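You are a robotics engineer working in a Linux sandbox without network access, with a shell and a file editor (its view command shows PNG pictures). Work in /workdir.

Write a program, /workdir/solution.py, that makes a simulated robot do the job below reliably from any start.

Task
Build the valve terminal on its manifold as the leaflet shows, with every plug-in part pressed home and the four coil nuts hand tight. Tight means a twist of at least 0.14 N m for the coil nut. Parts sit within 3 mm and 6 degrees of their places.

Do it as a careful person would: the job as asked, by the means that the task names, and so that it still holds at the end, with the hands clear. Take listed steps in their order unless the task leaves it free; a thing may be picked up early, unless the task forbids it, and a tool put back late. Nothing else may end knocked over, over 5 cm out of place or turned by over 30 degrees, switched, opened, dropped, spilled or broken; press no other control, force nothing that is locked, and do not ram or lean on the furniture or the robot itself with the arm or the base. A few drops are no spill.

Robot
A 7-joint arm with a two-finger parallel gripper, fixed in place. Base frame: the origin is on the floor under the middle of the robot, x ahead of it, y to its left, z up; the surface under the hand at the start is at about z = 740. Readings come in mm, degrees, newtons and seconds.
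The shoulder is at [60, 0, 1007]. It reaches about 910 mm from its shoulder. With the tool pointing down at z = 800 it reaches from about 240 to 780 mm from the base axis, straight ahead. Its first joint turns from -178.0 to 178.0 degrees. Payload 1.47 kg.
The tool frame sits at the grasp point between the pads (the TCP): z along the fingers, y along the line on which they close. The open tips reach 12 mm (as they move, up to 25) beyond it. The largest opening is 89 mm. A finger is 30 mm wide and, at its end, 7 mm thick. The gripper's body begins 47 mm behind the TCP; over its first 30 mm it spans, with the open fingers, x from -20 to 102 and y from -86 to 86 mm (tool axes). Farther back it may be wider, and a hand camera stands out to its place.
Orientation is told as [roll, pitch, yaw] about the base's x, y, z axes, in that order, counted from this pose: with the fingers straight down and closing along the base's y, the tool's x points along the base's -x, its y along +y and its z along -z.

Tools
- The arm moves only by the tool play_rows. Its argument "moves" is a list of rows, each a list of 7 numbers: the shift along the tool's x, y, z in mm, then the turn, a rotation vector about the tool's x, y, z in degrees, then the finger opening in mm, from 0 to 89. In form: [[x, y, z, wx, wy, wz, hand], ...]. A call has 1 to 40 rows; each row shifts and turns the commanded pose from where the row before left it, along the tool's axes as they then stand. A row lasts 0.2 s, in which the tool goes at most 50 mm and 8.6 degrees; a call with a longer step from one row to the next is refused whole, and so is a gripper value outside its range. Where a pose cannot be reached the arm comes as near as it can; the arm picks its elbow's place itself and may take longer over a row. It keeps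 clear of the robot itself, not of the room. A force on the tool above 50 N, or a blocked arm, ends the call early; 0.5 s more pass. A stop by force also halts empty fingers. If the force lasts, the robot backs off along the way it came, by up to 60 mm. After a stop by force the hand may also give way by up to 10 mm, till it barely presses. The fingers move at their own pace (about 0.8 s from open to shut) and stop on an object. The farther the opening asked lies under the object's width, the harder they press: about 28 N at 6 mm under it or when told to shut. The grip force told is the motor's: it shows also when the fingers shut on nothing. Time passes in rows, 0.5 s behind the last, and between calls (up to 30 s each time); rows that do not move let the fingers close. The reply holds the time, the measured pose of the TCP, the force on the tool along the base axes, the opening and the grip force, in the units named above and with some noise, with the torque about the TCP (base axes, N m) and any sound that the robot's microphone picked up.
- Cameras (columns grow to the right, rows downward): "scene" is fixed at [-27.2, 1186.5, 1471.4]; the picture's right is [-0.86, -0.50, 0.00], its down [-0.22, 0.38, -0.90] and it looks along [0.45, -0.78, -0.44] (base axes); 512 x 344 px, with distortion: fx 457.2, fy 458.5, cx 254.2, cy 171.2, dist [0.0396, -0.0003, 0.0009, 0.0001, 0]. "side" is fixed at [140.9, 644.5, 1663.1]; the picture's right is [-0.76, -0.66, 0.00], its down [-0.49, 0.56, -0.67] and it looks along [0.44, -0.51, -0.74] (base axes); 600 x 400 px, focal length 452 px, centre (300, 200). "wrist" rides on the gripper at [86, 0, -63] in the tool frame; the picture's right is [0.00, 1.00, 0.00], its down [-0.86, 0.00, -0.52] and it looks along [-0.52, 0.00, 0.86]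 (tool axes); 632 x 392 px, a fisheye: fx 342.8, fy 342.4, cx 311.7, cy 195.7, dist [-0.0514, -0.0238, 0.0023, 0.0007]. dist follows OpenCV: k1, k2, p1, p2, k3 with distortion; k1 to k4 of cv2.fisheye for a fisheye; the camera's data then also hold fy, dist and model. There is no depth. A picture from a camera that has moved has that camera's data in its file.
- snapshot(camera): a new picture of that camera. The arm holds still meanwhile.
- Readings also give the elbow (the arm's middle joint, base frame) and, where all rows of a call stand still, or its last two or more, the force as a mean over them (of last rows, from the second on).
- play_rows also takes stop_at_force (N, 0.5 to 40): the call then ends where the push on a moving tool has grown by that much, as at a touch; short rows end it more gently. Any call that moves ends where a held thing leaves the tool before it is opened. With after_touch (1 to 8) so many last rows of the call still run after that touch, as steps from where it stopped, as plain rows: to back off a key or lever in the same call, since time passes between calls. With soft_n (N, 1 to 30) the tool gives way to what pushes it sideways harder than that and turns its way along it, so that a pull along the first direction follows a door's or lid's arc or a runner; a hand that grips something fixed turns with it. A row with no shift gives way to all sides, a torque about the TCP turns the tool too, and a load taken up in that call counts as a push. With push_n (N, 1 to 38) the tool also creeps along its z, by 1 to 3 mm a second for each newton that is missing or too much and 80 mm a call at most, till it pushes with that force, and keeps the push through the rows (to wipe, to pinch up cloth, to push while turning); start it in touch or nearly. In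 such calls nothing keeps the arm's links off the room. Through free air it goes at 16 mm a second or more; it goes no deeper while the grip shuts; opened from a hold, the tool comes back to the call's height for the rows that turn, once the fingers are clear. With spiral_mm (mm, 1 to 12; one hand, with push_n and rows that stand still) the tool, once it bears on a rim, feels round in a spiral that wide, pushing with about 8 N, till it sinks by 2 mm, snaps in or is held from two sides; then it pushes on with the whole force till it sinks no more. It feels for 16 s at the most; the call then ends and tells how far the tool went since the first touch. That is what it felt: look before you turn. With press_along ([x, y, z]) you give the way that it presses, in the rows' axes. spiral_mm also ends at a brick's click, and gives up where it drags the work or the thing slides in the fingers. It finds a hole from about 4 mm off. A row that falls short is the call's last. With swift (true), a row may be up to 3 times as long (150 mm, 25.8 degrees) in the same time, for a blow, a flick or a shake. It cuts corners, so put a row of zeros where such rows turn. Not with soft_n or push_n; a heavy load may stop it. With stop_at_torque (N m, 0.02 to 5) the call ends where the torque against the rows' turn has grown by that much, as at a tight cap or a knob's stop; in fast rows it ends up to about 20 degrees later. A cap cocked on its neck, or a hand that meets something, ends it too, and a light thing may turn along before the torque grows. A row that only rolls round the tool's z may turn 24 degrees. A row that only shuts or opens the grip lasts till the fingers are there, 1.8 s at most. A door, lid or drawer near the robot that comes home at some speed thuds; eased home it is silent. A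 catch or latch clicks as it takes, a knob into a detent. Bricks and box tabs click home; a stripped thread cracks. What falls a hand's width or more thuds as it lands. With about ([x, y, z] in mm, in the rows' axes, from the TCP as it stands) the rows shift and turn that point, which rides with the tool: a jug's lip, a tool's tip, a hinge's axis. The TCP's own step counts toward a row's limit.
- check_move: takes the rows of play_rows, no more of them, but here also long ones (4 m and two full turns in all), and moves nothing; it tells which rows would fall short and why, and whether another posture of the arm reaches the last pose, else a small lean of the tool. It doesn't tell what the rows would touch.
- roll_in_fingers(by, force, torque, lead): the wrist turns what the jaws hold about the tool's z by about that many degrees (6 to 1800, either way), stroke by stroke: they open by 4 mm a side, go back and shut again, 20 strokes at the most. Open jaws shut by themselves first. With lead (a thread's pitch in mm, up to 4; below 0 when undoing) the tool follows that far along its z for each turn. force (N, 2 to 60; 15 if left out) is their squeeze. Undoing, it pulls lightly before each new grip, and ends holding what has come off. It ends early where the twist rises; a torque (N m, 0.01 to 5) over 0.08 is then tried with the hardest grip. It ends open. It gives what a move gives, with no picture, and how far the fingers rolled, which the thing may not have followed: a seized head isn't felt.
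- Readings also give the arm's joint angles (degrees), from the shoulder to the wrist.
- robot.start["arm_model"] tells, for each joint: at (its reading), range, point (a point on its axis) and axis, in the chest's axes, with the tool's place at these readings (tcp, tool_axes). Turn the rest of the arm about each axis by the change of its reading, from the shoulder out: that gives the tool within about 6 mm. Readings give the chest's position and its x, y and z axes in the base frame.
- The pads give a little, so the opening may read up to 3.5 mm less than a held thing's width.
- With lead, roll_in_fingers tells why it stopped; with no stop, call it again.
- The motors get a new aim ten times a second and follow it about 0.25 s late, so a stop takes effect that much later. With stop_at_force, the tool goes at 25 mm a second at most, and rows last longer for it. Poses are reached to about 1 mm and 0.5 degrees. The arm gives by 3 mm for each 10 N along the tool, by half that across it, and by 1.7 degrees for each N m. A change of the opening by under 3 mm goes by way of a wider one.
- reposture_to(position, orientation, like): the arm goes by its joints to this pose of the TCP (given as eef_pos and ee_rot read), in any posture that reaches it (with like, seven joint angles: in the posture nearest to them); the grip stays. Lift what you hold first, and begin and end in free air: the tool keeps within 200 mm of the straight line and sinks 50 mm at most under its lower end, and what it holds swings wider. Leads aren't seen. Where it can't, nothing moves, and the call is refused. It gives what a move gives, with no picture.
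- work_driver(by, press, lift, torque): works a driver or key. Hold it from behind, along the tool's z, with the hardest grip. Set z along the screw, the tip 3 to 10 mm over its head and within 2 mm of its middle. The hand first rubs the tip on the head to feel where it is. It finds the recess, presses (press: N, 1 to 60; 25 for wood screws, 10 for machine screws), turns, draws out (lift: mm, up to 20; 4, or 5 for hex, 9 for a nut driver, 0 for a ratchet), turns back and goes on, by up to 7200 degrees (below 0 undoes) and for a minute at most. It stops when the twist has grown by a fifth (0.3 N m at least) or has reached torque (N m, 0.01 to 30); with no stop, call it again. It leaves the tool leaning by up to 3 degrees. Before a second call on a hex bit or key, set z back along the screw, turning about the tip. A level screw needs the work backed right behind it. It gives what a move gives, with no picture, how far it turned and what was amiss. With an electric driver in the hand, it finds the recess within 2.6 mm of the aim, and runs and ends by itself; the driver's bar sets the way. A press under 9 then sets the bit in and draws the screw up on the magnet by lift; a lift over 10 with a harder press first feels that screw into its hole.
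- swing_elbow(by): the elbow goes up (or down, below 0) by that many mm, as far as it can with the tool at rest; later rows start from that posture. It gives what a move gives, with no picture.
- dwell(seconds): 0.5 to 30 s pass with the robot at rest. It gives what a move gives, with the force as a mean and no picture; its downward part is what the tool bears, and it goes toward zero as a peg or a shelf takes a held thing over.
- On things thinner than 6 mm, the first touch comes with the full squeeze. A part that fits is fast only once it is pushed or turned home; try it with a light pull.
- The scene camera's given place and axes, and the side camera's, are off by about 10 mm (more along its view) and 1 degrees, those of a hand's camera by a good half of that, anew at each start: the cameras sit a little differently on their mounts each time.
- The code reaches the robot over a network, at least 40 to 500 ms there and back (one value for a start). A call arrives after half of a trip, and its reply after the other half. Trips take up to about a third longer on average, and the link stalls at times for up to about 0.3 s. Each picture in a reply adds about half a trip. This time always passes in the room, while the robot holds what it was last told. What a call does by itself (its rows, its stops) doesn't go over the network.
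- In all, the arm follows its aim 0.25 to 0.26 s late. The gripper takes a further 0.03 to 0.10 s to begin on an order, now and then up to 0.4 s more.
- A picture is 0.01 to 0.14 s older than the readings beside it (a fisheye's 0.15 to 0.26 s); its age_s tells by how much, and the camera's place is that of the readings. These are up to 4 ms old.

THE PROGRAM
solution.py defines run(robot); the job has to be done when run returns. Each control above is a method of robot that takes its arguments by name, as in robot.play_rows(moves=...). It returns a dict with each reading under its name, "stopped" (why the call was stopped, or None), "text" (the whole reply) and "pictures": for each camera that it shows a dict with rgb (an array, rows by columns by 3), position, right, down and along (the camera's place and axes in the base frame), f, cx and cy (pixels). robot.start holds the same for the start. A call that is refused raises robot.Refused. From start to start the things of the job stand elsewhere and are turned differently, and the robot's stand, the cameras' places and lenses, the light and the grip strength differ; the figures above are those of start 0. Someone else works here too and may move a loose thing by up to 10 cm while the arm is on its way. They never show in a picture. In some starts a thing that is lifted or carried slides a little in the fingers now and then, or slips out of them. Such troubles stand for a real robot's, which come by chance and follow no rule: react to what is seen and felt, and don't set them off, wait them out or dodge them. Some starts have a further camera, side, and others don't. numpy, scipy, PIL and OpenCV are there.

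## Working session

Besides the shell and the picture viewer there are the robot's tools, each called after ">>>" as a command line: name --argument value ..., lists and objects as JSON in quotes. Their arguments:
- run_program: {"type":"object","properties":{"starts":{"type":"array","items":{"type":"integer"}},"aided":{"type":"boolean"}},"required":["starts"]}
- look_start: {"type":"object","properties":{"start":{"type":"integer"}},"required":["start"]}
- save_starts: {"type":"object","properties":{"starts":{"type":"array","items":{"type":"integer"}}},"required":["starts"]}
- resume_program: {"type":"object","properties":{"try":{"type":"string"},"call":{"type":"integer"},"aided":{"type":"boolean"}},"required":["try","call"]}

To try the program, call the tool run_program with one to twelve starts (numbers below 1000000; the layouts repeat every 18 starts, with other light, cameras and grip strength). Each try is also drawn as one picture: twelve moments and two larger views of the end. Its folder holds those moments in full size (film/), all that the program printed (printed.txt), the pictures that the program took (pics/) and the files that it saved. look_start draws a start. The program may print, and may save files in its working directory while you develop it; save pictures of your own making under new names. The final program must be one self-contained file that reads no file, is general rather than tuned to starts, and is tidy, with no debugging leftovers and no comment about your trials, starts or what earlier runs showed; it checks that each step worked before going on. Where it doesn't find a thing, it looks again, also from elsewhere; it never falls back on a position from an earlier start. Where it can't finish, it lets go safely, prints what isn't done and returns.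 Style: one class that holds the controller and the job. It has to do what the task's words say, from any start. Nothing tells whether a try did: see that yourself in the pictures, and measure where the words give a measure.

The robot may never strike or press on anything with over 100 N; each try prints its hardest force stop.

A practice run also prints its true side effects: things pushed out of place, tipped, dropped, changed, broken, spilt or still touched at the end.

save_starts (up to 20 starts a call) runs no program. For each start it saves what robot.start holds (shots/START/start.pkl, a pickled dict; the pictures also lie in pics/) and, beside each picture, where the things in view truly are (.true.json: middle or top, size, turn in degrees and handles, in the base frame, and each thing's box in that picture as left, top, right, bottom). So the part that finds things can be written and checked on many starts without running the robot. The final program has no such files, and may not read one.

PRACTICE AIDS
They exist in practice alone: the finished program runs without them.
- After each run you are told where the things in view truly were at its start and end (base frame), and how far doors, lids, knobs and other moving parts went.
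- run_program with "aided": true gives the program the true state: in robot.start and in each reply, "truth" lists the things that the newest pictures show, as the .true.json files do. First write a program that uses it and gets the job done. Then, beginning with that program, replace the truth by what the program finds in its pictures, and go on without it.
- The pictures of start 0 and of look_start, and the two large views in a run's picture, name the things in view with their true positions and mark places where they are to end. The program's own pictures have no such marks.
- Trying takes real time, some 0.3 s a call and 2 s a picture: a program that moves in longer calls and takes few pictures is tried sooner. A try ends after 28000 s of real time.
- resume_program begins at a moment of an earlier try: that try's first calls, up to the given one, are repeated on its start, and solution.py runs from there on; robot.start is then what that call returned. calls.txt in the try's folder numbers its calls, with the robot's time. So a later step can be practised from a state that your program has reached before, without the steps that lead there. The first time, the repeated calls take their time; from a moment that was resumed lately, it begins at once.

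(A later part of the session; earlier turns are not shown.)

>>> run_program --starts '[1002,1005,1000,1001,1003,1004,1011,1012,1013,1014,1015,1016]' --aided true

```text
start 1002: the program ran to its end; ended at 1485 s after 849 calls; force stops 0; side effects: none; picture: runs/019_start1002/film.png
truly, at the start (base frame, mm): solenoid coil middle [603.0, -110.0, 753.0], turned -81.0 degrees; solenoid coil middle [378.0, -373.0, 753.0], turned -23.0 degrees; solenoid coil middle [633.0, -171.0, 753.0], turned -112.0 degrees; solenoid coil middle [511.0, -276.0, 757.0], turned -174.0 degrees; air valve middle [583.0, 294.0, 772.0], turned -119.0 degrees; coil nut middle [632.0, -37.0, 746.0], turned 132.0 degrees; air valve middle [647.0, 485.0, 768.0], turned -134.0 degrees; coil nut middle [388.0, -441.0, 746.0], turned 112.0 degrees; air valve middle [678.0, 34.0, 768.0], turned 126.0 degrees; coil nut middle [760.0, -309.0, 746.0], turned -79.0 degrees; air valve middle [459.0, -12.0, 771.0], turned -43.0 degrees; coil nut middle [731.0, -451.0, 746.0], turned -22.0 degrees; blanking plate middle [401.0, 150.0, 750.0], turned 111.0 degrees; bus module middle [695.0, 119.0, 766.0], turned 97.0 degrees; silencer middle [717.0, -114.0, 764.0], turned 47.0 degrees; silencer middle [539.0, -521.0, 748.0], turned 177.0 degrees
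truly, at the end (base frame, mm): solenoid coil middle [554.0, -109.0, 809.0], turned -91.0 degrees; solenoid coil middle [553.0, 76.0, 809.0], turned -90.0 degrees; solenoid coil middle [554.0, 30.0, 809.0], turned -90.0 degrees; solenoid coil middle [553.0, -63.0, 809.0], turned -91.0 degrees; air valve middle [534.0, 76.0, 802.0], turned -89.0 degrees; coil nut middle [549.0, 76.0, 828.0], turned 57.0 degrees; air valve middle [534.0, 30.0, 802.0], turned -90.0 degrees; coil nut middle [549.0, 30.0, 828.0], turned -16.0 degrees; air valve middle [534.0, -62.0, 802.0], turned -90.0 degrees; coil nut middle [549.0, -62.0, 828.0], turned -131.0 degrees; air valve middle [534.0, -108.0, 802.0], turned -91.0 degrees; coil nut middle [549.0, -109.0, 828.0], turned -42.0 degrees; blanking plate middle [534.0, -16.0, 784.0], turned -90.0 degrees; bus module middle [534.0, 125.0, 800.0], turned -90.0 degrees; silencer middle [556.0, -151.0, 786.0], turned 67.0 degrees; silencer middle [512.0, -151.0, 786.0], turned -92.0 degrees
time 1485 cpu 47 MB 287 pics 88

start 1005: the program ran to its end; ended at 1304 s after 797 calls; force stops 0; side effects: none; picture: runs/019_start1005/film.png
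truly, at the start (base frame, mm): solenoid coil middle [437.0, -239.0, 753.0], turned -145.0 degrees; solenoid coil middle [645.0, -417.0, 753.0], turned 66.0 degrees; solenoid coil middle [570.0, -427.0, 753.0], turned -25.0 degrees; solenoid coil middle [720.0, -287.0, 753.0], turned 75.0 degrees; air valve middle [380.0, 148.0, 768.0], turned -91.0 degrees; coil nut middle [571.0, -234.0, 750.0], turned 50.0 degrees; air valve middle [521.0, 354.0, 772.0], turned -7.0 degrees; coil nut middle [747.0, -240.0, 746.0], turned -15.0 degrees; air valve middle [373.0, 386.0, 768.0], turned -87.0 degrees; coil nut middle [370.0, -438.0, 746.0], turned 50.0 degrees; air valve middle [626.0, 160.0, 768.0], turned 143.0 degrees; coil nut middle [677.0, 68.0, 746.0], turned 49.0 degrees; blanking plate middle [610.0, 562.0, 750.0], turned -57.0 degrees; bus module middle [781.0, 375.0, 766.0], turned 3.0 degrees; silencer middle [309.0, -68.0, 764.0], turned 124.0 degrees; silencer middle [625.0, 96.0, 764.0], turned 120.0 degrees
truly, at the end (base frame, mm): solenoid coil middle [553.0, 129.0, 809.0], turned -90.0 degrees; solenoid coil middle [553.0, -9.0, 809.0], turned -91.0 degrees; solenoid coil middle [553.0, 175.0, 809.0], turned -91.0 degrees; solenoid coil middle [553.0, 38.0, 809.0], turned -90.0 degrees; air valve middle [534.0, 176.0, 802.0], turned -91.0 degrees; coil nut middle [549.0, 176.0, 828.0], turned 130.0 degrees; air valve middle [534.0, 130.0, 802.0], turned -91.0 degrees; coil nut middle [549.0, -8.0, 828.0], turned -29.0 degrees; air valve middle [534.0, 38.0, 802.0], turned -90.0 degrees; coil nut middle [549.0, 129.0, 828.0], turned 110.0 degrees; air valve middle [534.0, -8.0, 802.0], turned -91.0 degrees; coil nut middle [549.0, 38.0, 828.0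], turned -90.0 degrees; blanking plate middle [534.0, 84.0, 784.0], turned -90.0 degrees; bus module middle [534.0, 225.0, 800.0], turned -90.0 degrees; silencer middle [512.0, -51.0, 786.0], turned 41.0 degrees; silencer middle [556.0, -51.0, 786.0], turned 96.0 degrees
time 1304 cpu 43 MB 284 pics 86

start 1000: the program ran to its end; ended at 1397 s after 823 calls; force stops 0; side effects: none; picture: runs/019_start1000/film.png
truly, at the start (base frame, mm): solenoid coil middle [580.0, -365.0, 753.0], turned 164.0 degrees; solenoid coil middle [638.0, -364.0, 753.0], turned -176.0 degrees; solenoid coil middle [414.0, -168.0, 753.0], turned -36.0 degrees; solenoid coil middle [528.0, -256.0, 757.0], turned -113.0 degrees; air valve middle [686.0, 226.0, 768.0], turned 6.0 degrees; coil nut middle [704.0, 84.0, 746.0], turned 151.0 degrees; air valve middle [647.0, 353.0, 768.0], turned 67.0 degrees; coil nut middle [492.0, -398.0, 746.0], turned -158.0 degrees; air valve middle [512.0, 579.0, 772.0], turned 13.0 degrees; coil nut middle [370.0, 74.0, 746.0], turned 156.0 degrees; air valve middle [710.0, 439.0, 768.0], turned -86.0 degrees; coil nut middle [643.0, 144.0, 746.0], turned -48.0 degrees; blanking plate middle [606.0, 286.0, 753.0], turned 91.0 degrees; bus module middle [370.0, 307.0, 766.0], turned 120.0 degrees; silencer middle [302.0, 69.0, 764.0], turned 53.0 degrees; silencer middle [678.0, 41.0, 764.0], turned 140.0 degrees
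truly, at the end (base frame, mm): solenoid coil middle [554.0, 229.0, 809.0], turned -91.0 degrees; solenoid coil middle [553.0, 91.0, 809.0], turned -90.0 degrees; solenoid coil middle [553.0, 276.0, 809.0], turned -90.0 degrees; solenoid coil middle [553.0, 138.0, 809.0], turned -91.0 degrees; air valve middle [534.0, 276.0, 802.0], turned -90.0 degrees; coil nut middle [549.0, 230.0, 828.0], turned -89.0 degrees; air valve middle [534.0, 230.0, 802.0], turned -91.0 degrees; coil nut middle [549.0, 138.0, 828.0], turned -92.0 degrees; air valve middle [534.0, 138.0, 802.0], turned -91.0 degrees; coil nut middle [549.0, 92.0, 828.0], turned -39.0 degrees; air valve middle [534.0, 92.0, 802.0], turned -90.0 degrees; coil nut middle [549.0, 276.0, 828.0], turned -89.0 degrees; blanking plate middle [534.0, 184.0, 784.0], turned -90.0 degrees; bus module middle [534.0, 325.0, 800.0], turned -90.0 degrees; silencer middle [512.0, 49.0, 786.0], turned -70.0 degrees; silencer middle [556.0, 49.0, 786.0], turned 65.0 degrees
coil: the fingers did not close on it
time 1397 cpu 45 MB 285 pics 87

start 1001: the program ran to its end; ended at 1198 s after 701 calls; force stops 0; side effects: none; picture: runs/019_start1001/film.png
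truly, at the start (base frame, mm): solenoid coil middle [378.0, -405.0, 753.0], turned -57.0 degrees; solenoid coil middle [763.0, -424.0, 753.0], turned 5.0 degrees; solenoid coil middle [375.0, -606.0, 753.0], turned -155.0 degrees; solenoid coil middle [541.0, -552.0, 757.0], turned -88.0 degrees; air valve middle [374.0, 83.0, 768.0], turned -130.0 degrees; coil nut middle [633.0, -148.0, 746.0], turned 97.0 degrees; air valve middle [527.0, 239.0, 772.0], turned -174.0 degrees; coil nut middle [686.0, -147.0, 746.0], turned 65.0 degrees; air valve middle [508.0, 120.0, 772.0], turned -61.0 degrees; coil nut middle [433.0, -307.0, 746.0], turned -90.0 degrees; air valve middle [610.0, 268.0, 772.0], turned -116.0 degrees; coil nut middle [429.0, -626.0, 746.0], turned -33.0 degrees; blanking plate middle [725.0, 186.0, 750.0], turned 170.0 degrees; bus module middle [379.0, 174.0, 766.0], turned 0.0 degrees; silencer middle [668.0, -263.0, 764.0], turned 128.0 degrees; silencer middle [488.0, -250.0, 770.0], turned 24.0 degrees
truly, at the end (base frame, mm): solenoid coil middle [553.0, -24.0, 809.0], turned -90.0 degrees; solenoid coil middle [553.0, -209.0, 809.0], turned -91.0 degrees; solenoid coil middle [553.0, -71.0, 809.0], turned -91.0 degrees; solenoid coil middle [553.0, -162.0, 809.0], turned -90.0 degrees; air valve middle [534.0, -24.0, 802.0], turned -89.0 degrees; coil nut middle [549.0, -70.0, 828.0], turned 11.0 degrees; air valve middle [534.0, -70.0, 802.0], turned -91.0 degrees; coil nut middle [549.0, -24.0, 828.0], turned 161.0 degrees; air valve middle [534.0, -162.0, 802.0], turned -91.0 degrees; coil nut middle [549.0, -162.0, 828.0], turned 101.0 degrees; air valve middle [534.0, -208.0, 802.0], turned -91.0 degrees; coil nut middle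 [549.0, -209.0, 828.0], turned -31.0 degrees; blanking plate middle [534.0, -116.0, 784.0], turned -90.0 degrees; bus module middle [534.0, 25.0, 800.0], turned -90.0 degrees; silencer middle [556.0, -251.0, 786.0], turned 163.0 degrees; silencer middle [488.0, -250.0, 770.0], turned 24.0 degrees
coil: it slipped out of the fingers
silencer: the hand does not get at it
silencer: the hand does not get at it
silencer: the hand does not get at it
silencer: the hand does not get at it
silencer: the hand does not get at it
silencer: the hand does not get at it
silencer: the hand does not get at it
silencer: the hand does not get at it
silencer: the hand does not get at it
silencer: the hand does not get at it
silencer: the hand does not get at it
silencer: the hand does not get at it
silencer: the hand does not get at it
silencer: the hand does not get at it
silencer: the hand does not get at it
silencer: the hand does not get at it
silencer: the hand does not get at it
silencer: the hand does not get at it
silencer: the hand does not get at it
silencer: the hand does not get at it
silencer: the hand does not get at it
silencer: the hand does not get at it
silencer: the hand does not get at it
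silencer: the hand does not get at it
silencer: the hand does not get at it
silencer: the hand does not get at it
silencer: the hand does not get at it
silencer: the hand does not get at it
silencer: the hand does not get at it
silencer: the hand does not get at it
silencer: the hand does not get at it
silencer: the hand does not get at it
silencer: the hand does not get at it
silencer: the hand does not get at it
silencer: the hand does not get at it
silencer: the hand does not get at it
silencer: the hand does not get at it
silencer: the hand does not get at it
silencer: the hand does not get at it
silencer: the hand does not get at it
Stopped, as the silencer could not be built in. Not done: silencer, gauge.
time 1198 cpu 70 MB 284 pics 77

start 1003: the program ran to its end; ended at 1483 s after 773 calls; force stops 0; side effects: none; picture: runs/019_start1003/film.png
truly, at the start (base frame, mm): solenoid coil middle [502.0, -297.0, 757.0], turned -38.0 degrees; solenoid coil middle [521.0, -433.0, 753.0], turned 141.0 degrees; solenoid coil middle [635.0, 45.0, 753.0], turned -165.0 degrees; solenoid coil middle [516.0, -360.0, 757.0], turned -153.0 degrees; air valve middle [661.0, 338.0, 772.0], turned 45.0 degrees; coil nut middle [417.0, 5.0, 746.0], turned -140.0 degrees; air valve middle [674.0, 251.0, 768.0], turned -141.0 degrees; coil nut middle [605.0, -40.0, 746.0], turned 62.0 degrees; air valve middle [457.0, 175.0, 771.0], turned 65.0 degrees; coil nut middle [751.0, -210.0, 746.0], turned 160.0 degrees; air valve middle [381.0, 240.0, 768.0], turned -118.0 degrees; coil nut middle [630.0, -217.0, 750.0], turned -8.0 degrees; blanking plate middle [543.0, 616.0, 750.0], turned -169.0 degrees; bus module middle [664.0, 167.0, 766.0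], turned 89.0 degrees; silencer middle [517.0, -151.0, 768.0], turned -28.0 degrees; silencer middle [695.0, -16.0, 764.0], turned 16.0 degrees
truly, at the end (base frame, mm): solenoid coil middle [553.0, 176.0, 809.0], turned -91.0 degrees; solenoid coil middle [553.0, 129.0, 809.0], turned -90.0 degrees; solenoid coil middle [553.0, -9.0, 809.0], turned -91.0 degrees; solenoid coil middle [554.0, 37.0, 809.0], turned -91.0 degrees; air valve middle [534.0, 176.0, 802.0], turned -91.0 degrees; coil nut middle [549.0, 176.0, 828.0], turned 61.0 degrees; air valve middle [534.0, 130.0, 802.0], turned -91.0 degrees; coil nut middle [549.0, 130.0, 828.0], turned 45.0 degrees; air valve middle [534.0, 38.0, 802.0], turned -91.0 degrees; coil nut middle [549.0, -8.0, 828.0], turned 141.0 degrees; air valve middle [534.0, -8.0, 802.0], turned -90.0 degrees; coil nut middle [549.0, 38.0, 828.0], turned -31.0 degrees; blanking plate middle [534.0, 84.0, 784.0], turned -90.0 degrees; bus module middle [534.0, 225.0, 800.0], turned -90.0 degrees; silencer middle [556.0, -51.0, 786.0], turned -27.0 degrees; silencer middle [512.0, -51.0, 786.0], turned -154.0 degrees
time 1483 cpu 45 MB 285 pics 82

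start 1004: the program ran to its end; ended at 1350 s after 818 calls; force stops 0; side effects: none; picture: runs/019_start1004/film.png
truly, at the start (base frame, mm): solenoid coil middle [773.0, -279.0, 753.0], turned 121.0 degrees; solenoid coil middle [722.0, 7.0, 753.0], turned 16.0 degrees; solenoid coil middle [607.0, -236.0, 757.0], turned -35.0 degrees; solenoid coil middle [556.0, -353.0, 757.0], turned -78.0 degrees; air valve middle [665.0, 151.0, 768.0], turned 103.0 degrees; coil nut middle [674.0, -49.0, 746.0], turned -174.0 degrees; air valve middle [388.0, 385.0, 768.0], turned 26.0 degrees; coil nut middle [389.0, -311.0, 746.0], turned -5.0 degrees; air valve middle [735.0, 201.0, 768.0], turned 164.0 degrees; coil nut middle [649.0, -336.0, 750.0], turned 159.0 degrees; air valve middle [453.0, 462.0, 768.0], turned -65.0 degrees; coil nut middle [843.0, -220.0, 746.0], turned -130.0 degrees; blanking plate middle [703.0, 468.0, 754.0], turned -37.0 degrees; bus module middle [559.0, 330.0, 770.0], turned -173.0 degrees; silencer middle [514.0, -416.0, 764.0], turned 128.0 degrees; silencer middle [663.0, 33.0, 764.0], turned -46.0 degrees
truly, at the end (base frame, mm): solenoid coil middle [603.0, -8.0, 809.0], turned -88.0 degrees; solenoid coil middle [604.0, 38.0, 809.0], turned -90.0 degrees; solenoid coil middle [604.0, 130.0, 809.0], turned -91.0 degrees; solenoid coil middle [604.0, 175.0, 809.0], turned -92.0 degrees; air valve middle [584.0, 176.0, 802.0], turned -91.0 degrees; coil nut middle [599.0, 176.0, 828.0], turned 169.0 degrees; air valve middle [584.0, 130.0, 802.0], turned -91.0 degrees; coil nut middle [599.0, 38.0, 828.0], turned 46.0 degrees; air valve middle [584.0, 38.0, 802.0], turned -91.0 degrees; coil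 nut middle [599.0, 130.0, 828.0], turned 63.0 degrees; air valve middle [584.0, -8.0, 802.0], turned -89.0 degrees; coil nut middle [599.0, -8.0, 828.0], turned -139.0 degrees; blanking plate middle [584.0, 84.0, 784.0], turned -90.0 degrees; bus module middle [584.0, 225.0, 800.0], turned -90.0 degrees; silencer middle [606.0, -51.0, 786.0], turned 140.0 degrees; silencer middle [562.0, -51.0, 786.0], turned 14.0 degrees
nut: the fingers did not close on it
nut: it slipped out of the fingers
time 1350 cpu 46 MB 284 pics 93

start 1011: the program ran to its end; ended at 1497 s after 819 calls; force stops 0; side effects: none; picture: runs/019_start1011/film.png
truly, at the start (base frame, mm): solenoid coil middle [674.0, -206.0, 753.0], turned 95.0 degrees; solenoid coil middle [604.0, -567.0, 753.0], turned 178.0 degrees; solenoid coil middle [417.0, -439.0, 753.0], turned -127.0 degrees; solenoid coil middle [328.0, -173.0, 753.0], turned 101.0 degrees; air valve middle [680.0, -98.0, 768.0], turned -30.0 degrees; coil nut middle [378.0, -37.0, 746.0], turned -35.0 degrees; air valve middle [727.0, 209.0, 768.0], turned -2.0 degrees; coil nut middle [742.0, -457.0, 746.0], turned 152.0 degrees; air valve middle [752.0, 397.0, 768.0], turned -135.0 degrees; coil nut middle [416.0, -554.0, 746.0], turned 28.0 degrees; air valve middle [482.0, 143.0, 774.0], turned -26.0 degrees; coil nut middle [722.0, -304.0, 746.0], turned -61.0 degrees; blanking plate middle [434.0, 353.0, 754.0], turned -158.0 degrees; bus module middle [646.0, 150.0, 766.0], turned -129.0 degrees; silencer middle [478.0, -317.0, 768.0], turned -152.0 degrees; silencer middle [495.0, -481.0, 768.0], turned -85.0 degrees
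truly, at the end (base frame, mm): solenoid coil middle [553.0, 30.0, 809.0], turned -90.0 degrees; solenoid coil middle [553.0, -108.0, 809.0], turned -89.0 degrees; solenoid coil middle [553.0, 75.0, 809.0], turned -90.0 degrees; solenoid coil middle [553.0, -62.0, 809.0], turned -90.0 degrees; air valve middle [534.0, 76.0, 802.0], turned -90.0 degrees; coil nut middle [549.0, 30.0, 828.0], turned 89.0 degrees; air valve middle [534.0, 30.0, 802.0], turned -90.0 degrees; coil nut middle [549.0, -108.0, 828.0], turned 142.0 degrees; air valve middle [534.0, -62.0, 802.0], turned -90.0 degrees; coil nut middle [549.0, 76.0, 828.0], turned 70.0 degrees; air valve middle [534.0, -108.0, 802.0], turned -89.0 degrees; coil nut middle [549.0, -62.0, 828.0], turned -108.0 degrees; blanking plate middle [534.0, -16.0, 784.0], turned -90.0 degrees; bus module middle [534.0, 125.0, 800.0], turned -90.0 degrees; silencer middle [556.0, -151.0, 786.0], turned 158.0 degrees; silencer middle [512.0, -151.0, 786.0], turned 64.0 degrees
bus module: the fingers did not close on it
time 1497 cpu 46 MB 284 pics 89

start 1012: the program ran to its end; ended at 1693 s after 1025 calls; force stops 0; side effects: none; picture: runs/019_start1012/film.png
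truly, at the start (base frame, mm): solenoid coil middle [466.0, -289.0, 756.0], turned -9.0 degrees; solenoid coil middle [616.0, -501.0, 757.0], turned 92.0 degrees; solenoid coil middle [685.0, -279.0, 753.0], turned -49.0 degrees; solenoid coil middle [524.0, -494.0, 757.0], turned 80.0 degrees; air valve middle [676.0, -219.0, 768.0], turned 115.0 degrees; coil nut middle [450.0, -747.0, 746.0], turned 48.0 degrees; air valve middle [581.0, 174.0, 772.0], turned -5.0 degrees; coil nut middle [629.0, -380.0, 746.0], turned 1.0 degrees; air valve middle [547.0, 305.0, 768.0], turned -56.0 degrees; coil nut middle [480.0, -343.0, 752.0], turned 112.0 degrees; air valve middle [578.0, 46.0, 772.0], turned 77.0 degrees; coil nut middle [579.0, -636.0, 750.0], turned -63.0 degrees; blanking plate middle [781.0, 52.0, 750.0], turned 140.0 degrees; bus module middle [652.0, -75.0, 766.0], turned 63.0 degrees; silencer middle [631.0, -450.0, 768.0], turned 140.0 degrees; silencer middle [374.0, -429.0, 764.0], turned 142.0 degrees
truly, at the end (base frame, mm): solenoid coil middle [466.0, -289.0, 756.0], turned -9.0 degrees; solenoid coil middle [616.0, -501.0, 757.0], turned 92.0 degrees; solenoid coil middle [685.0, -279.0, 753.0], turned -49.0 degrees; solenoid coil middle [524.0, -494.0, 757.0], turned 80.0 degrees; air valve middle [676.0, -219.0, 768.0], turned 115.0 degrees; coil nut middle [450.0, -747.0, 746.0], turned 48.0 degrees; air valve middle [581.0, 174.0, 772.0], turned -5.0 degrees; coil nut middle [629.0, -380.0, 746.0], turned 1.0 degrees; air valve middle [547.0, 305.0, 768.0], turned -56.0 degrees; coil nut middle [480.0, -343.0, 752.0], turned 112.0 degrees; air valve middle [578.0, 46.0, 772.0], turned 77.0 degrees; coil nut middle [579.0, -636.0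, 750.0], turned -63.0 degrees; blanking plate middle [733.0, -162.0, 769.0], turned 93.0 degrees; bus module middle [534.0, -75.0, 800.0], turned -90.0 degrees; silencer middle [631.0, -450.0, 768.0], turned 140.0 degrees; silencer middle [374.0, -429.0, 764.0], turned 142.0 degrees
blanking plate: it slipped out of the fingers
Stopped, as the blanking plate could not be built in. Not done: blanking plate, blue valve, green valve, yellow valve, red valve, coil, coil, coil, coil, nut, nut, nut, nut, silencer, silencer, gauge.
time 1693 cpu 216 MB 333 pics 330

start 1013: the program ran to its end; ended at 1762 s after 1076 calls; force stops 0; side effects: none; picture: runs/019_start1013/film.png
truly, at the start (base frame, mm): solenoid coil middle [612.0, 164.0, 753.0], turned 87.0 degrees; solenoid coil middle [348.0, -234.0, 753.0], turned 130.0 degrees; solenoid coil middle [508.0, -332.0, 757.0], turned -1.0 degrees; solenoid coil middle [818.0, -187.0, 753.0], turned 160.0 degrees; air valve middle [681.0, 136.0, 768.0], turned 47.0 degrees; coil nut middle [408.0, -303.0, 746.0], turned 108.0 degrees; air valve middle [536.0, 369.0, 772.0], turned 10.0 degrees; coil nut middle [626.0, 39.0, 746.0], turned 154.0 degrees; air valve middle [783.0, 375.0, 768.0], turned -117.0 degrees; coil nut middle [555.0, -421.0, 746.0], turned -41.0 degrees; air valve middle [370.0, 294.0, 768.0], turned -20.0 degrees; coil nut middle [511.0, -127.0, 750.0], turned 36.0 degrees; blanking plate middle [645.0, 446.0, 754.0], turned -76.0 degrees; bus module middle [425.0, 390.0, 766.0], turned 144.0 degrees; silencer middle [707.0, -39.0, 764.0], turned -84.0 degrees; silencer middle [681.0, 13.0, 764.0], turned -137.0 degrees
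truly, at the end (base frame, mm): solenoid coil middle [553.0, 130.0, 809.0], turned -90.0 degrees; solenoid coil middle [553.0, 37.0, 809.0], turned -92.0 degrees; solenoid coil middle [554.0, 176.0, 809.0], turned -90.0 degrees; solenoid coil middle [554.0, -8.0, 809.0], turned -91.0 degrees; air valve middle [534.0, 176.0, 802.0], turned -91.0 degrees; coil nut middle [549.0, 176.0, 828.0], turned 178.0 degrees; air valve middle [534.0, 130.0, 802.0], turned -90.0 degrees; coil nut middle [549.0, 37.0, 828.0], turned 93.0 degrees; air valve middle [534.0, 38.0, 802.0], turned -91.0 degrees; coil nut middle [549.0, 130.0, 828.0], turned 58.0 degrees; air valve middle [534.0, -8.0, 802.0], turned -90.0 degrees; coil nut middle [549.0, -8.0, 828.0], turned -57.0 degrees; blanking plate middle [534.0, 84.0, 784.0], turned -90.0 degrees; bus module middle [534.0, 225.0, 800.0], turned -90.0 degrees; silencer middle [512.0, -51.0, 786.0], turned 102.0 degrees; silencer middle [556.0, -51.0, 786.0], turned 172.0 degrees
coil: it slipped out of the fingers
coil: it slipped out of the fingers
coil: it slipped out of the fingers
nut: there was no room to grasp it
time 1762 cpu 78 MB 367 pics 143

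start 1014: the program ran to its end; ended at 1482 s after 907 calls; force stops 0; side effects: none; picture: runs/019_start1014/film.png
truly, at the start (base frame, mm): solenoid coil middle [625.0, -134.0, 753.0], turned -176.0 degrees; solenoid coil middle [410.0, -178.0, 753.0], turned 42.0 degrees; solenoid coil middle [617.0, -300.0, 757.0], turned 73.0 degrees; solenoid coil middle [783.0, -279.0, 753.0], turned 154.0 degrees; air valve middle [412.0, 144.0, 768.0], turned 153.0 degrees; coil nut middle [319.0, -324.0, 746.0], turned 32.0 degrees; air valve middle [653.0, 44.0, 768.0], turned -138.0 degrees; coil nut middle [694.0, -124.0, 746.0], turned -3.0 degrees; air valve middle [773.0, 407.0, 768.0], turned -98.0 degrees; coil nut middle [373.0, -373.0, 746.0], turned 2.0 degrees; air valve middle [652.0, 134.0, 768.0], turned 25.0 degrees; coil nut middle [508.0, -217.0, 750.0], turned -31.0 degrees; blanking plate middle [385.0, -19.0, 750.0], turned 63.0 degrees; bus module middle [780.0, 331.0, 766.0], turned -135.0 degrees; silencer middle [667.0, -215.0, 768.0], turned 180.0 degrees; silencer middle [391.0, -112.0, 764.0], turned -12.0 degrees
truly, at the end (base frame, mm): solenoid coil middle [554.0, 126.0, 809.0], turned -91.0 degrees; solenoid coil middle [553.0, 79.0, 809.0], turned -91.0 degrees; solenoid coil middle [553.0, -13.0, 809.0], turned -91.0 degrees; solenoid coil middle [553.0, -58.0, 809.0], turned -91.0 degrees; air valve middle [534.0, 126.0, 802.0], turned -91.0 degrees; coil nut middle [549.0, -13.0, 828.0], turned 78.0 degrees; air valve middle [534.0, 80.0, 802.0], turned -91.0 degrees; coil nut middle [549.0, 126.0, 828.0], turned -76.0 degrees; air valve middle [534.0, -12.0, 802.0], turned -91.0 degrees; coil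 nut middle [549.0, 79.0, 828.0], turned 50.0 degrees; air valve middle [534.0, -58.0, 802.0], turned -91.0 degrees; coil nut middle [549.0, -58.0, 828.0], turned -154.0 degrees; blanking plate middle [534.0, 34.0, 784.0], turned -90.0 degrees; bus module middle [534.0, 175.0, 800.0], turned -90.0 degrees; silencer middle [512.0, -101.0, 786.0], turned -1.0 degrees; silencer middle [556.0, -101.0, 786.0], turned 27.0 degrees
nut: the fingers did not close on it
silencer: it slipped out of the fingers
silencer: it slipped out of the fingers
time 1482 cpu 56 MB 284 pics 105

start 1015: the program ran to its end; ended at 1615 s after 854 calls; force stops 0; side effects: none; picture: runs/019_start1015/film.png
truly, at the start (base frame, mm): solenoid coil middle [729.0, -196.0, 753.0], turned -166.0 degrees; solenoid coil middle [413.0, -314.0, 753.0], turned -150.0 degrees; solenoid coil middle [498.0, -226.0, 757.0], turned -130.0 degrees; solenoid coil middle [663.0, -126.0, 753.0], turned 45.0 degrees; air valve middle [631.0, 139.0, 768.0], turned -43.0 degrees; coil nut middle [677.0, 10.0, 746.0], turned 59.0 degrees; air valve middle [662.0, 466.0, 772.0], turned 120.0 degrees; coil nut middle [568.0, -237.0, 750.0], turned 121.0 degrees; air valve middle [610.0, 586.0, 768.0], turned 57.0 degrees; coil nut middle [326.0, -230.0, 746.0], turned -3.0 degrees; air valve middle [632.0, 220.0, 768.0], turned -13.0 degrees; coil nut middle [492.0, -365.0, 750.0], turned 170.0 degrees; blanking plate middle [331.0, 188.0, 750.0], turned 88.0 degrees; bus module middle [532.0, 548.0, 766.0], turned -13.0 degrees; silencer middle [821.0, -249.0, 764.0], turned 6.0 degrees; silencer middle [568.0, -167.0, 768.0], turned 179.0 degrees
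truly, at the end (base frame, mm): solenoid coil middle [554.0, -9.0, 809.0], turned -91.0 degrees; solenoid coil middle [553.0, 176.0, 809.0], turned -91.0 degrees; solenoid coil middle [554.0, 129.0, 809.0], turned -92.0 degrees; solenoid coil middle [553.0, 38.0, 809.0], turned -90.0 degrees; air valve middle [534.0, 176.0, 802.0], turned -91.0 degrees; coil nut middle [549.0, 176.0, 828.0], turned 164.0 degrees; air valve middle [534.0, 130.0, 802.0], turned -91.0 degrees; coil nut middle [549.0, 130.0, 828.0], turned -162.0 degrees; air valve middle [534.0, 38.0, 802.0], turned -91.0 degrees; coil nut middle [549.0, 38.0, 828.0], turned 56.0 degrees; air valve middle [534.0, -8.0, 802.0], turned -90.0 degrees; coil nut middle [549.0, -8.0, 828.0], turned -78.0 degrees; blanking plate middle [534.0, 84.0, 784.0], turned -90.0 degrees; bus module middle [534.0, 225.0, 800.0], turned -90.0 degrees; silencer middle [512.0, -51.0, 786.0], turned 49.0 degrees; silencer middle [556.0, -51.0, 786.0], turned 149.0 degrees
red valve: the fingers did not close on it
time 1614 cpu 47 MB 287 pics 88

start 1016: the program ran to its end; ended at 1399 s after 784 calls; force stops 0; side effects: none; picture: runs/019_start1016/film.png
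truly, at the start (base frame, mm): solenoid coil middle [439.0, 18.0, 753.0], turned 110.0 degrees; solenoid coil middle [551.0, -447.0, 753.0], turned -161.0 degrees; solenoid coil middle [473.0, -132.0, 756.0], turned 179.0 degrees; solenoid coil middle [671.0, -48.0, 753.0], turned -32.0 degrees; air valve middle [578.0, 384.0, 772.0], turned 58.0 degrees; coil nut middle [385.0, -37.0, 746.0], turned -64.0 degrees; air valve middle [609.0, 597.0, 768.0], turned -55.0 degrees; coil nut middle [389.0, -365.0, 746.0], turned -141.0 degrees; air valve middle [709.0, 73.0, 768.0], turned -69.0 degrees; coil nut middle [693.0, -412.0, 746.0], turned -81.0 degrees; air valve middle [591.0, 469.0, 772.0], turned 33.0 degrees; coil nut middle [621.0, -98.0, 746.0], turned -87.0 degrees; blanking plate middle [619.0, 261.0, 750.0], turned -69.0 degrees; bus module middle [382.0, 384.0, 766.0], turned -93.0 degrees; silencer middle [836.0, -166.0, 764.0], turned -86.0 degrees; silencer middle [672.0, 7.0, 764.0], turned 28.0 degrees
truly, at the end (base frame, mm): solenoid coil middle [553.0, 38.0, 809.0], turned -90.0 degrees; solenoid coil middle [553.0, 175.0, 809.0], turned -91.0 degrees; solenoid coil middle [553.0, -9.0, 809.0], turned -91.0 degrees; solenoid coil middle [553.0, 130.0, 809.0], turned -91.0 degrees; air valve middle [534.0, 176.0, 802.0], turned -91.0 degrees; coil nut middle [549.0, 38.0, 828.0], turned -26.0 degrees; air valve middle [534.0, 130.0, 802.0], turned -90.0 degrees; coil nut middle [549.0, 130.0, 828.0], turned -61.0 degrees; air valve middle [534.0, 38.0, 802.0], turned -89.0 degrees; coil nut middle [549.0, -8.0, 828.0], turned 136.0 degrees; air valve middle [534.0, -8.0, 802.0], turned -91.0 degrees; coil nut middle [549.0, 176.0,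 828.0], turned 37.0 degrees; blanking plate middle [534.0, 84.0, 784.0], turned -90.0 degrees; bus module middle [534.0, 225.0, 800.0], turned -90.0 degrees; silencer middle [512.0, -51.0, 786.0], turned -44.0 degrees; silencer middle [556.0, -51.0, 786.0], turned 85.0 degrees
time 1399 cpu 44 MB 284 pics 82
```

```bash
cd /workdir && ls && wc -l core.py find.py plan.py job.py hooks.py && cat build.sh && ls runs | tail -30 && df -h . | tail -1
```

```text
__pycache__
a.txt
b.txt
ba0.py
build.sh
cal0.npy
cal0b.npy
cal2.pkl
cal_all.pkl
calall.py
cam.py
chk.py
col1.py
col2.py
col3.py
col4.py
collect_proto.py
cols.npy
core.py
core_old.py
core_v2.py
core_v4.py
data
dev.py
ex.py
find.py
find_old.py
find_v2.py
find_v4.py
findman_proto.py
fitman.py
fitparts.py
fix.pkl
geo.py
hooks.py
inhand.pkl
job.py
job_old.py
job_v2.py
job_v3.py
job_v4.py
lg.sh
man_rough.pkl
mont.py
mosaic.py
od.py
pics
plan.py
plan_old.py
plan_v2.py
plan_v4.py
rp.py
runs
shots
solution.py
start0
sup.pkl
t1.py
t10.py
t11.py
t12.py
t13.py
t14.py
t15.py
t16.py
t17.py
t18.py
t19.py
t2.py
t20.py
t21.py
t22.py
t23.py
t24.py
t25.py
t26.py
t27.py
t28.py
t29.py
t3.py
t30.py
t31.py
t32.py
t33.py
t34.py
t35.py
t36.py
t37.py
t38.py
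t38h.py
t39.py
t4.py
t40.py
t41.py
t42.py
t5.py
t6.py
t7.py
t8.py
t9.py
tq.py
v
  488 core.py
  264 find.py
  272 plan.py
  615 job.py
   87 hooks.py
 1726 total
#!/bin/sh
# build.sh dev [extra files] | final
cd /workdir
if [ "$1" = final ]; then cat core.py find.py plan.py job.py > solution.py; else shift; cat core.py find.py plan.py job.py hooks.py "$@" > solution.py; fi
python3 -m py_compile solution.py
016_start3
016_start4
016_start6
016_start7
016_start8
016_start9
017_start126
017_start14
017_start15
017_start16
017_start19
017_start20
017_start23
017_start27
017_start28
017_start29
017_start30
017_start35
019_start1000
019_start1001
019_start1002
019_start1003
019_start1004
019_start1005
019_start1011
019_start1012
019_start1013
019_start1014
019_start1015
019_start1016
/dev/vda        252G  6.4G   75G   8% /
```

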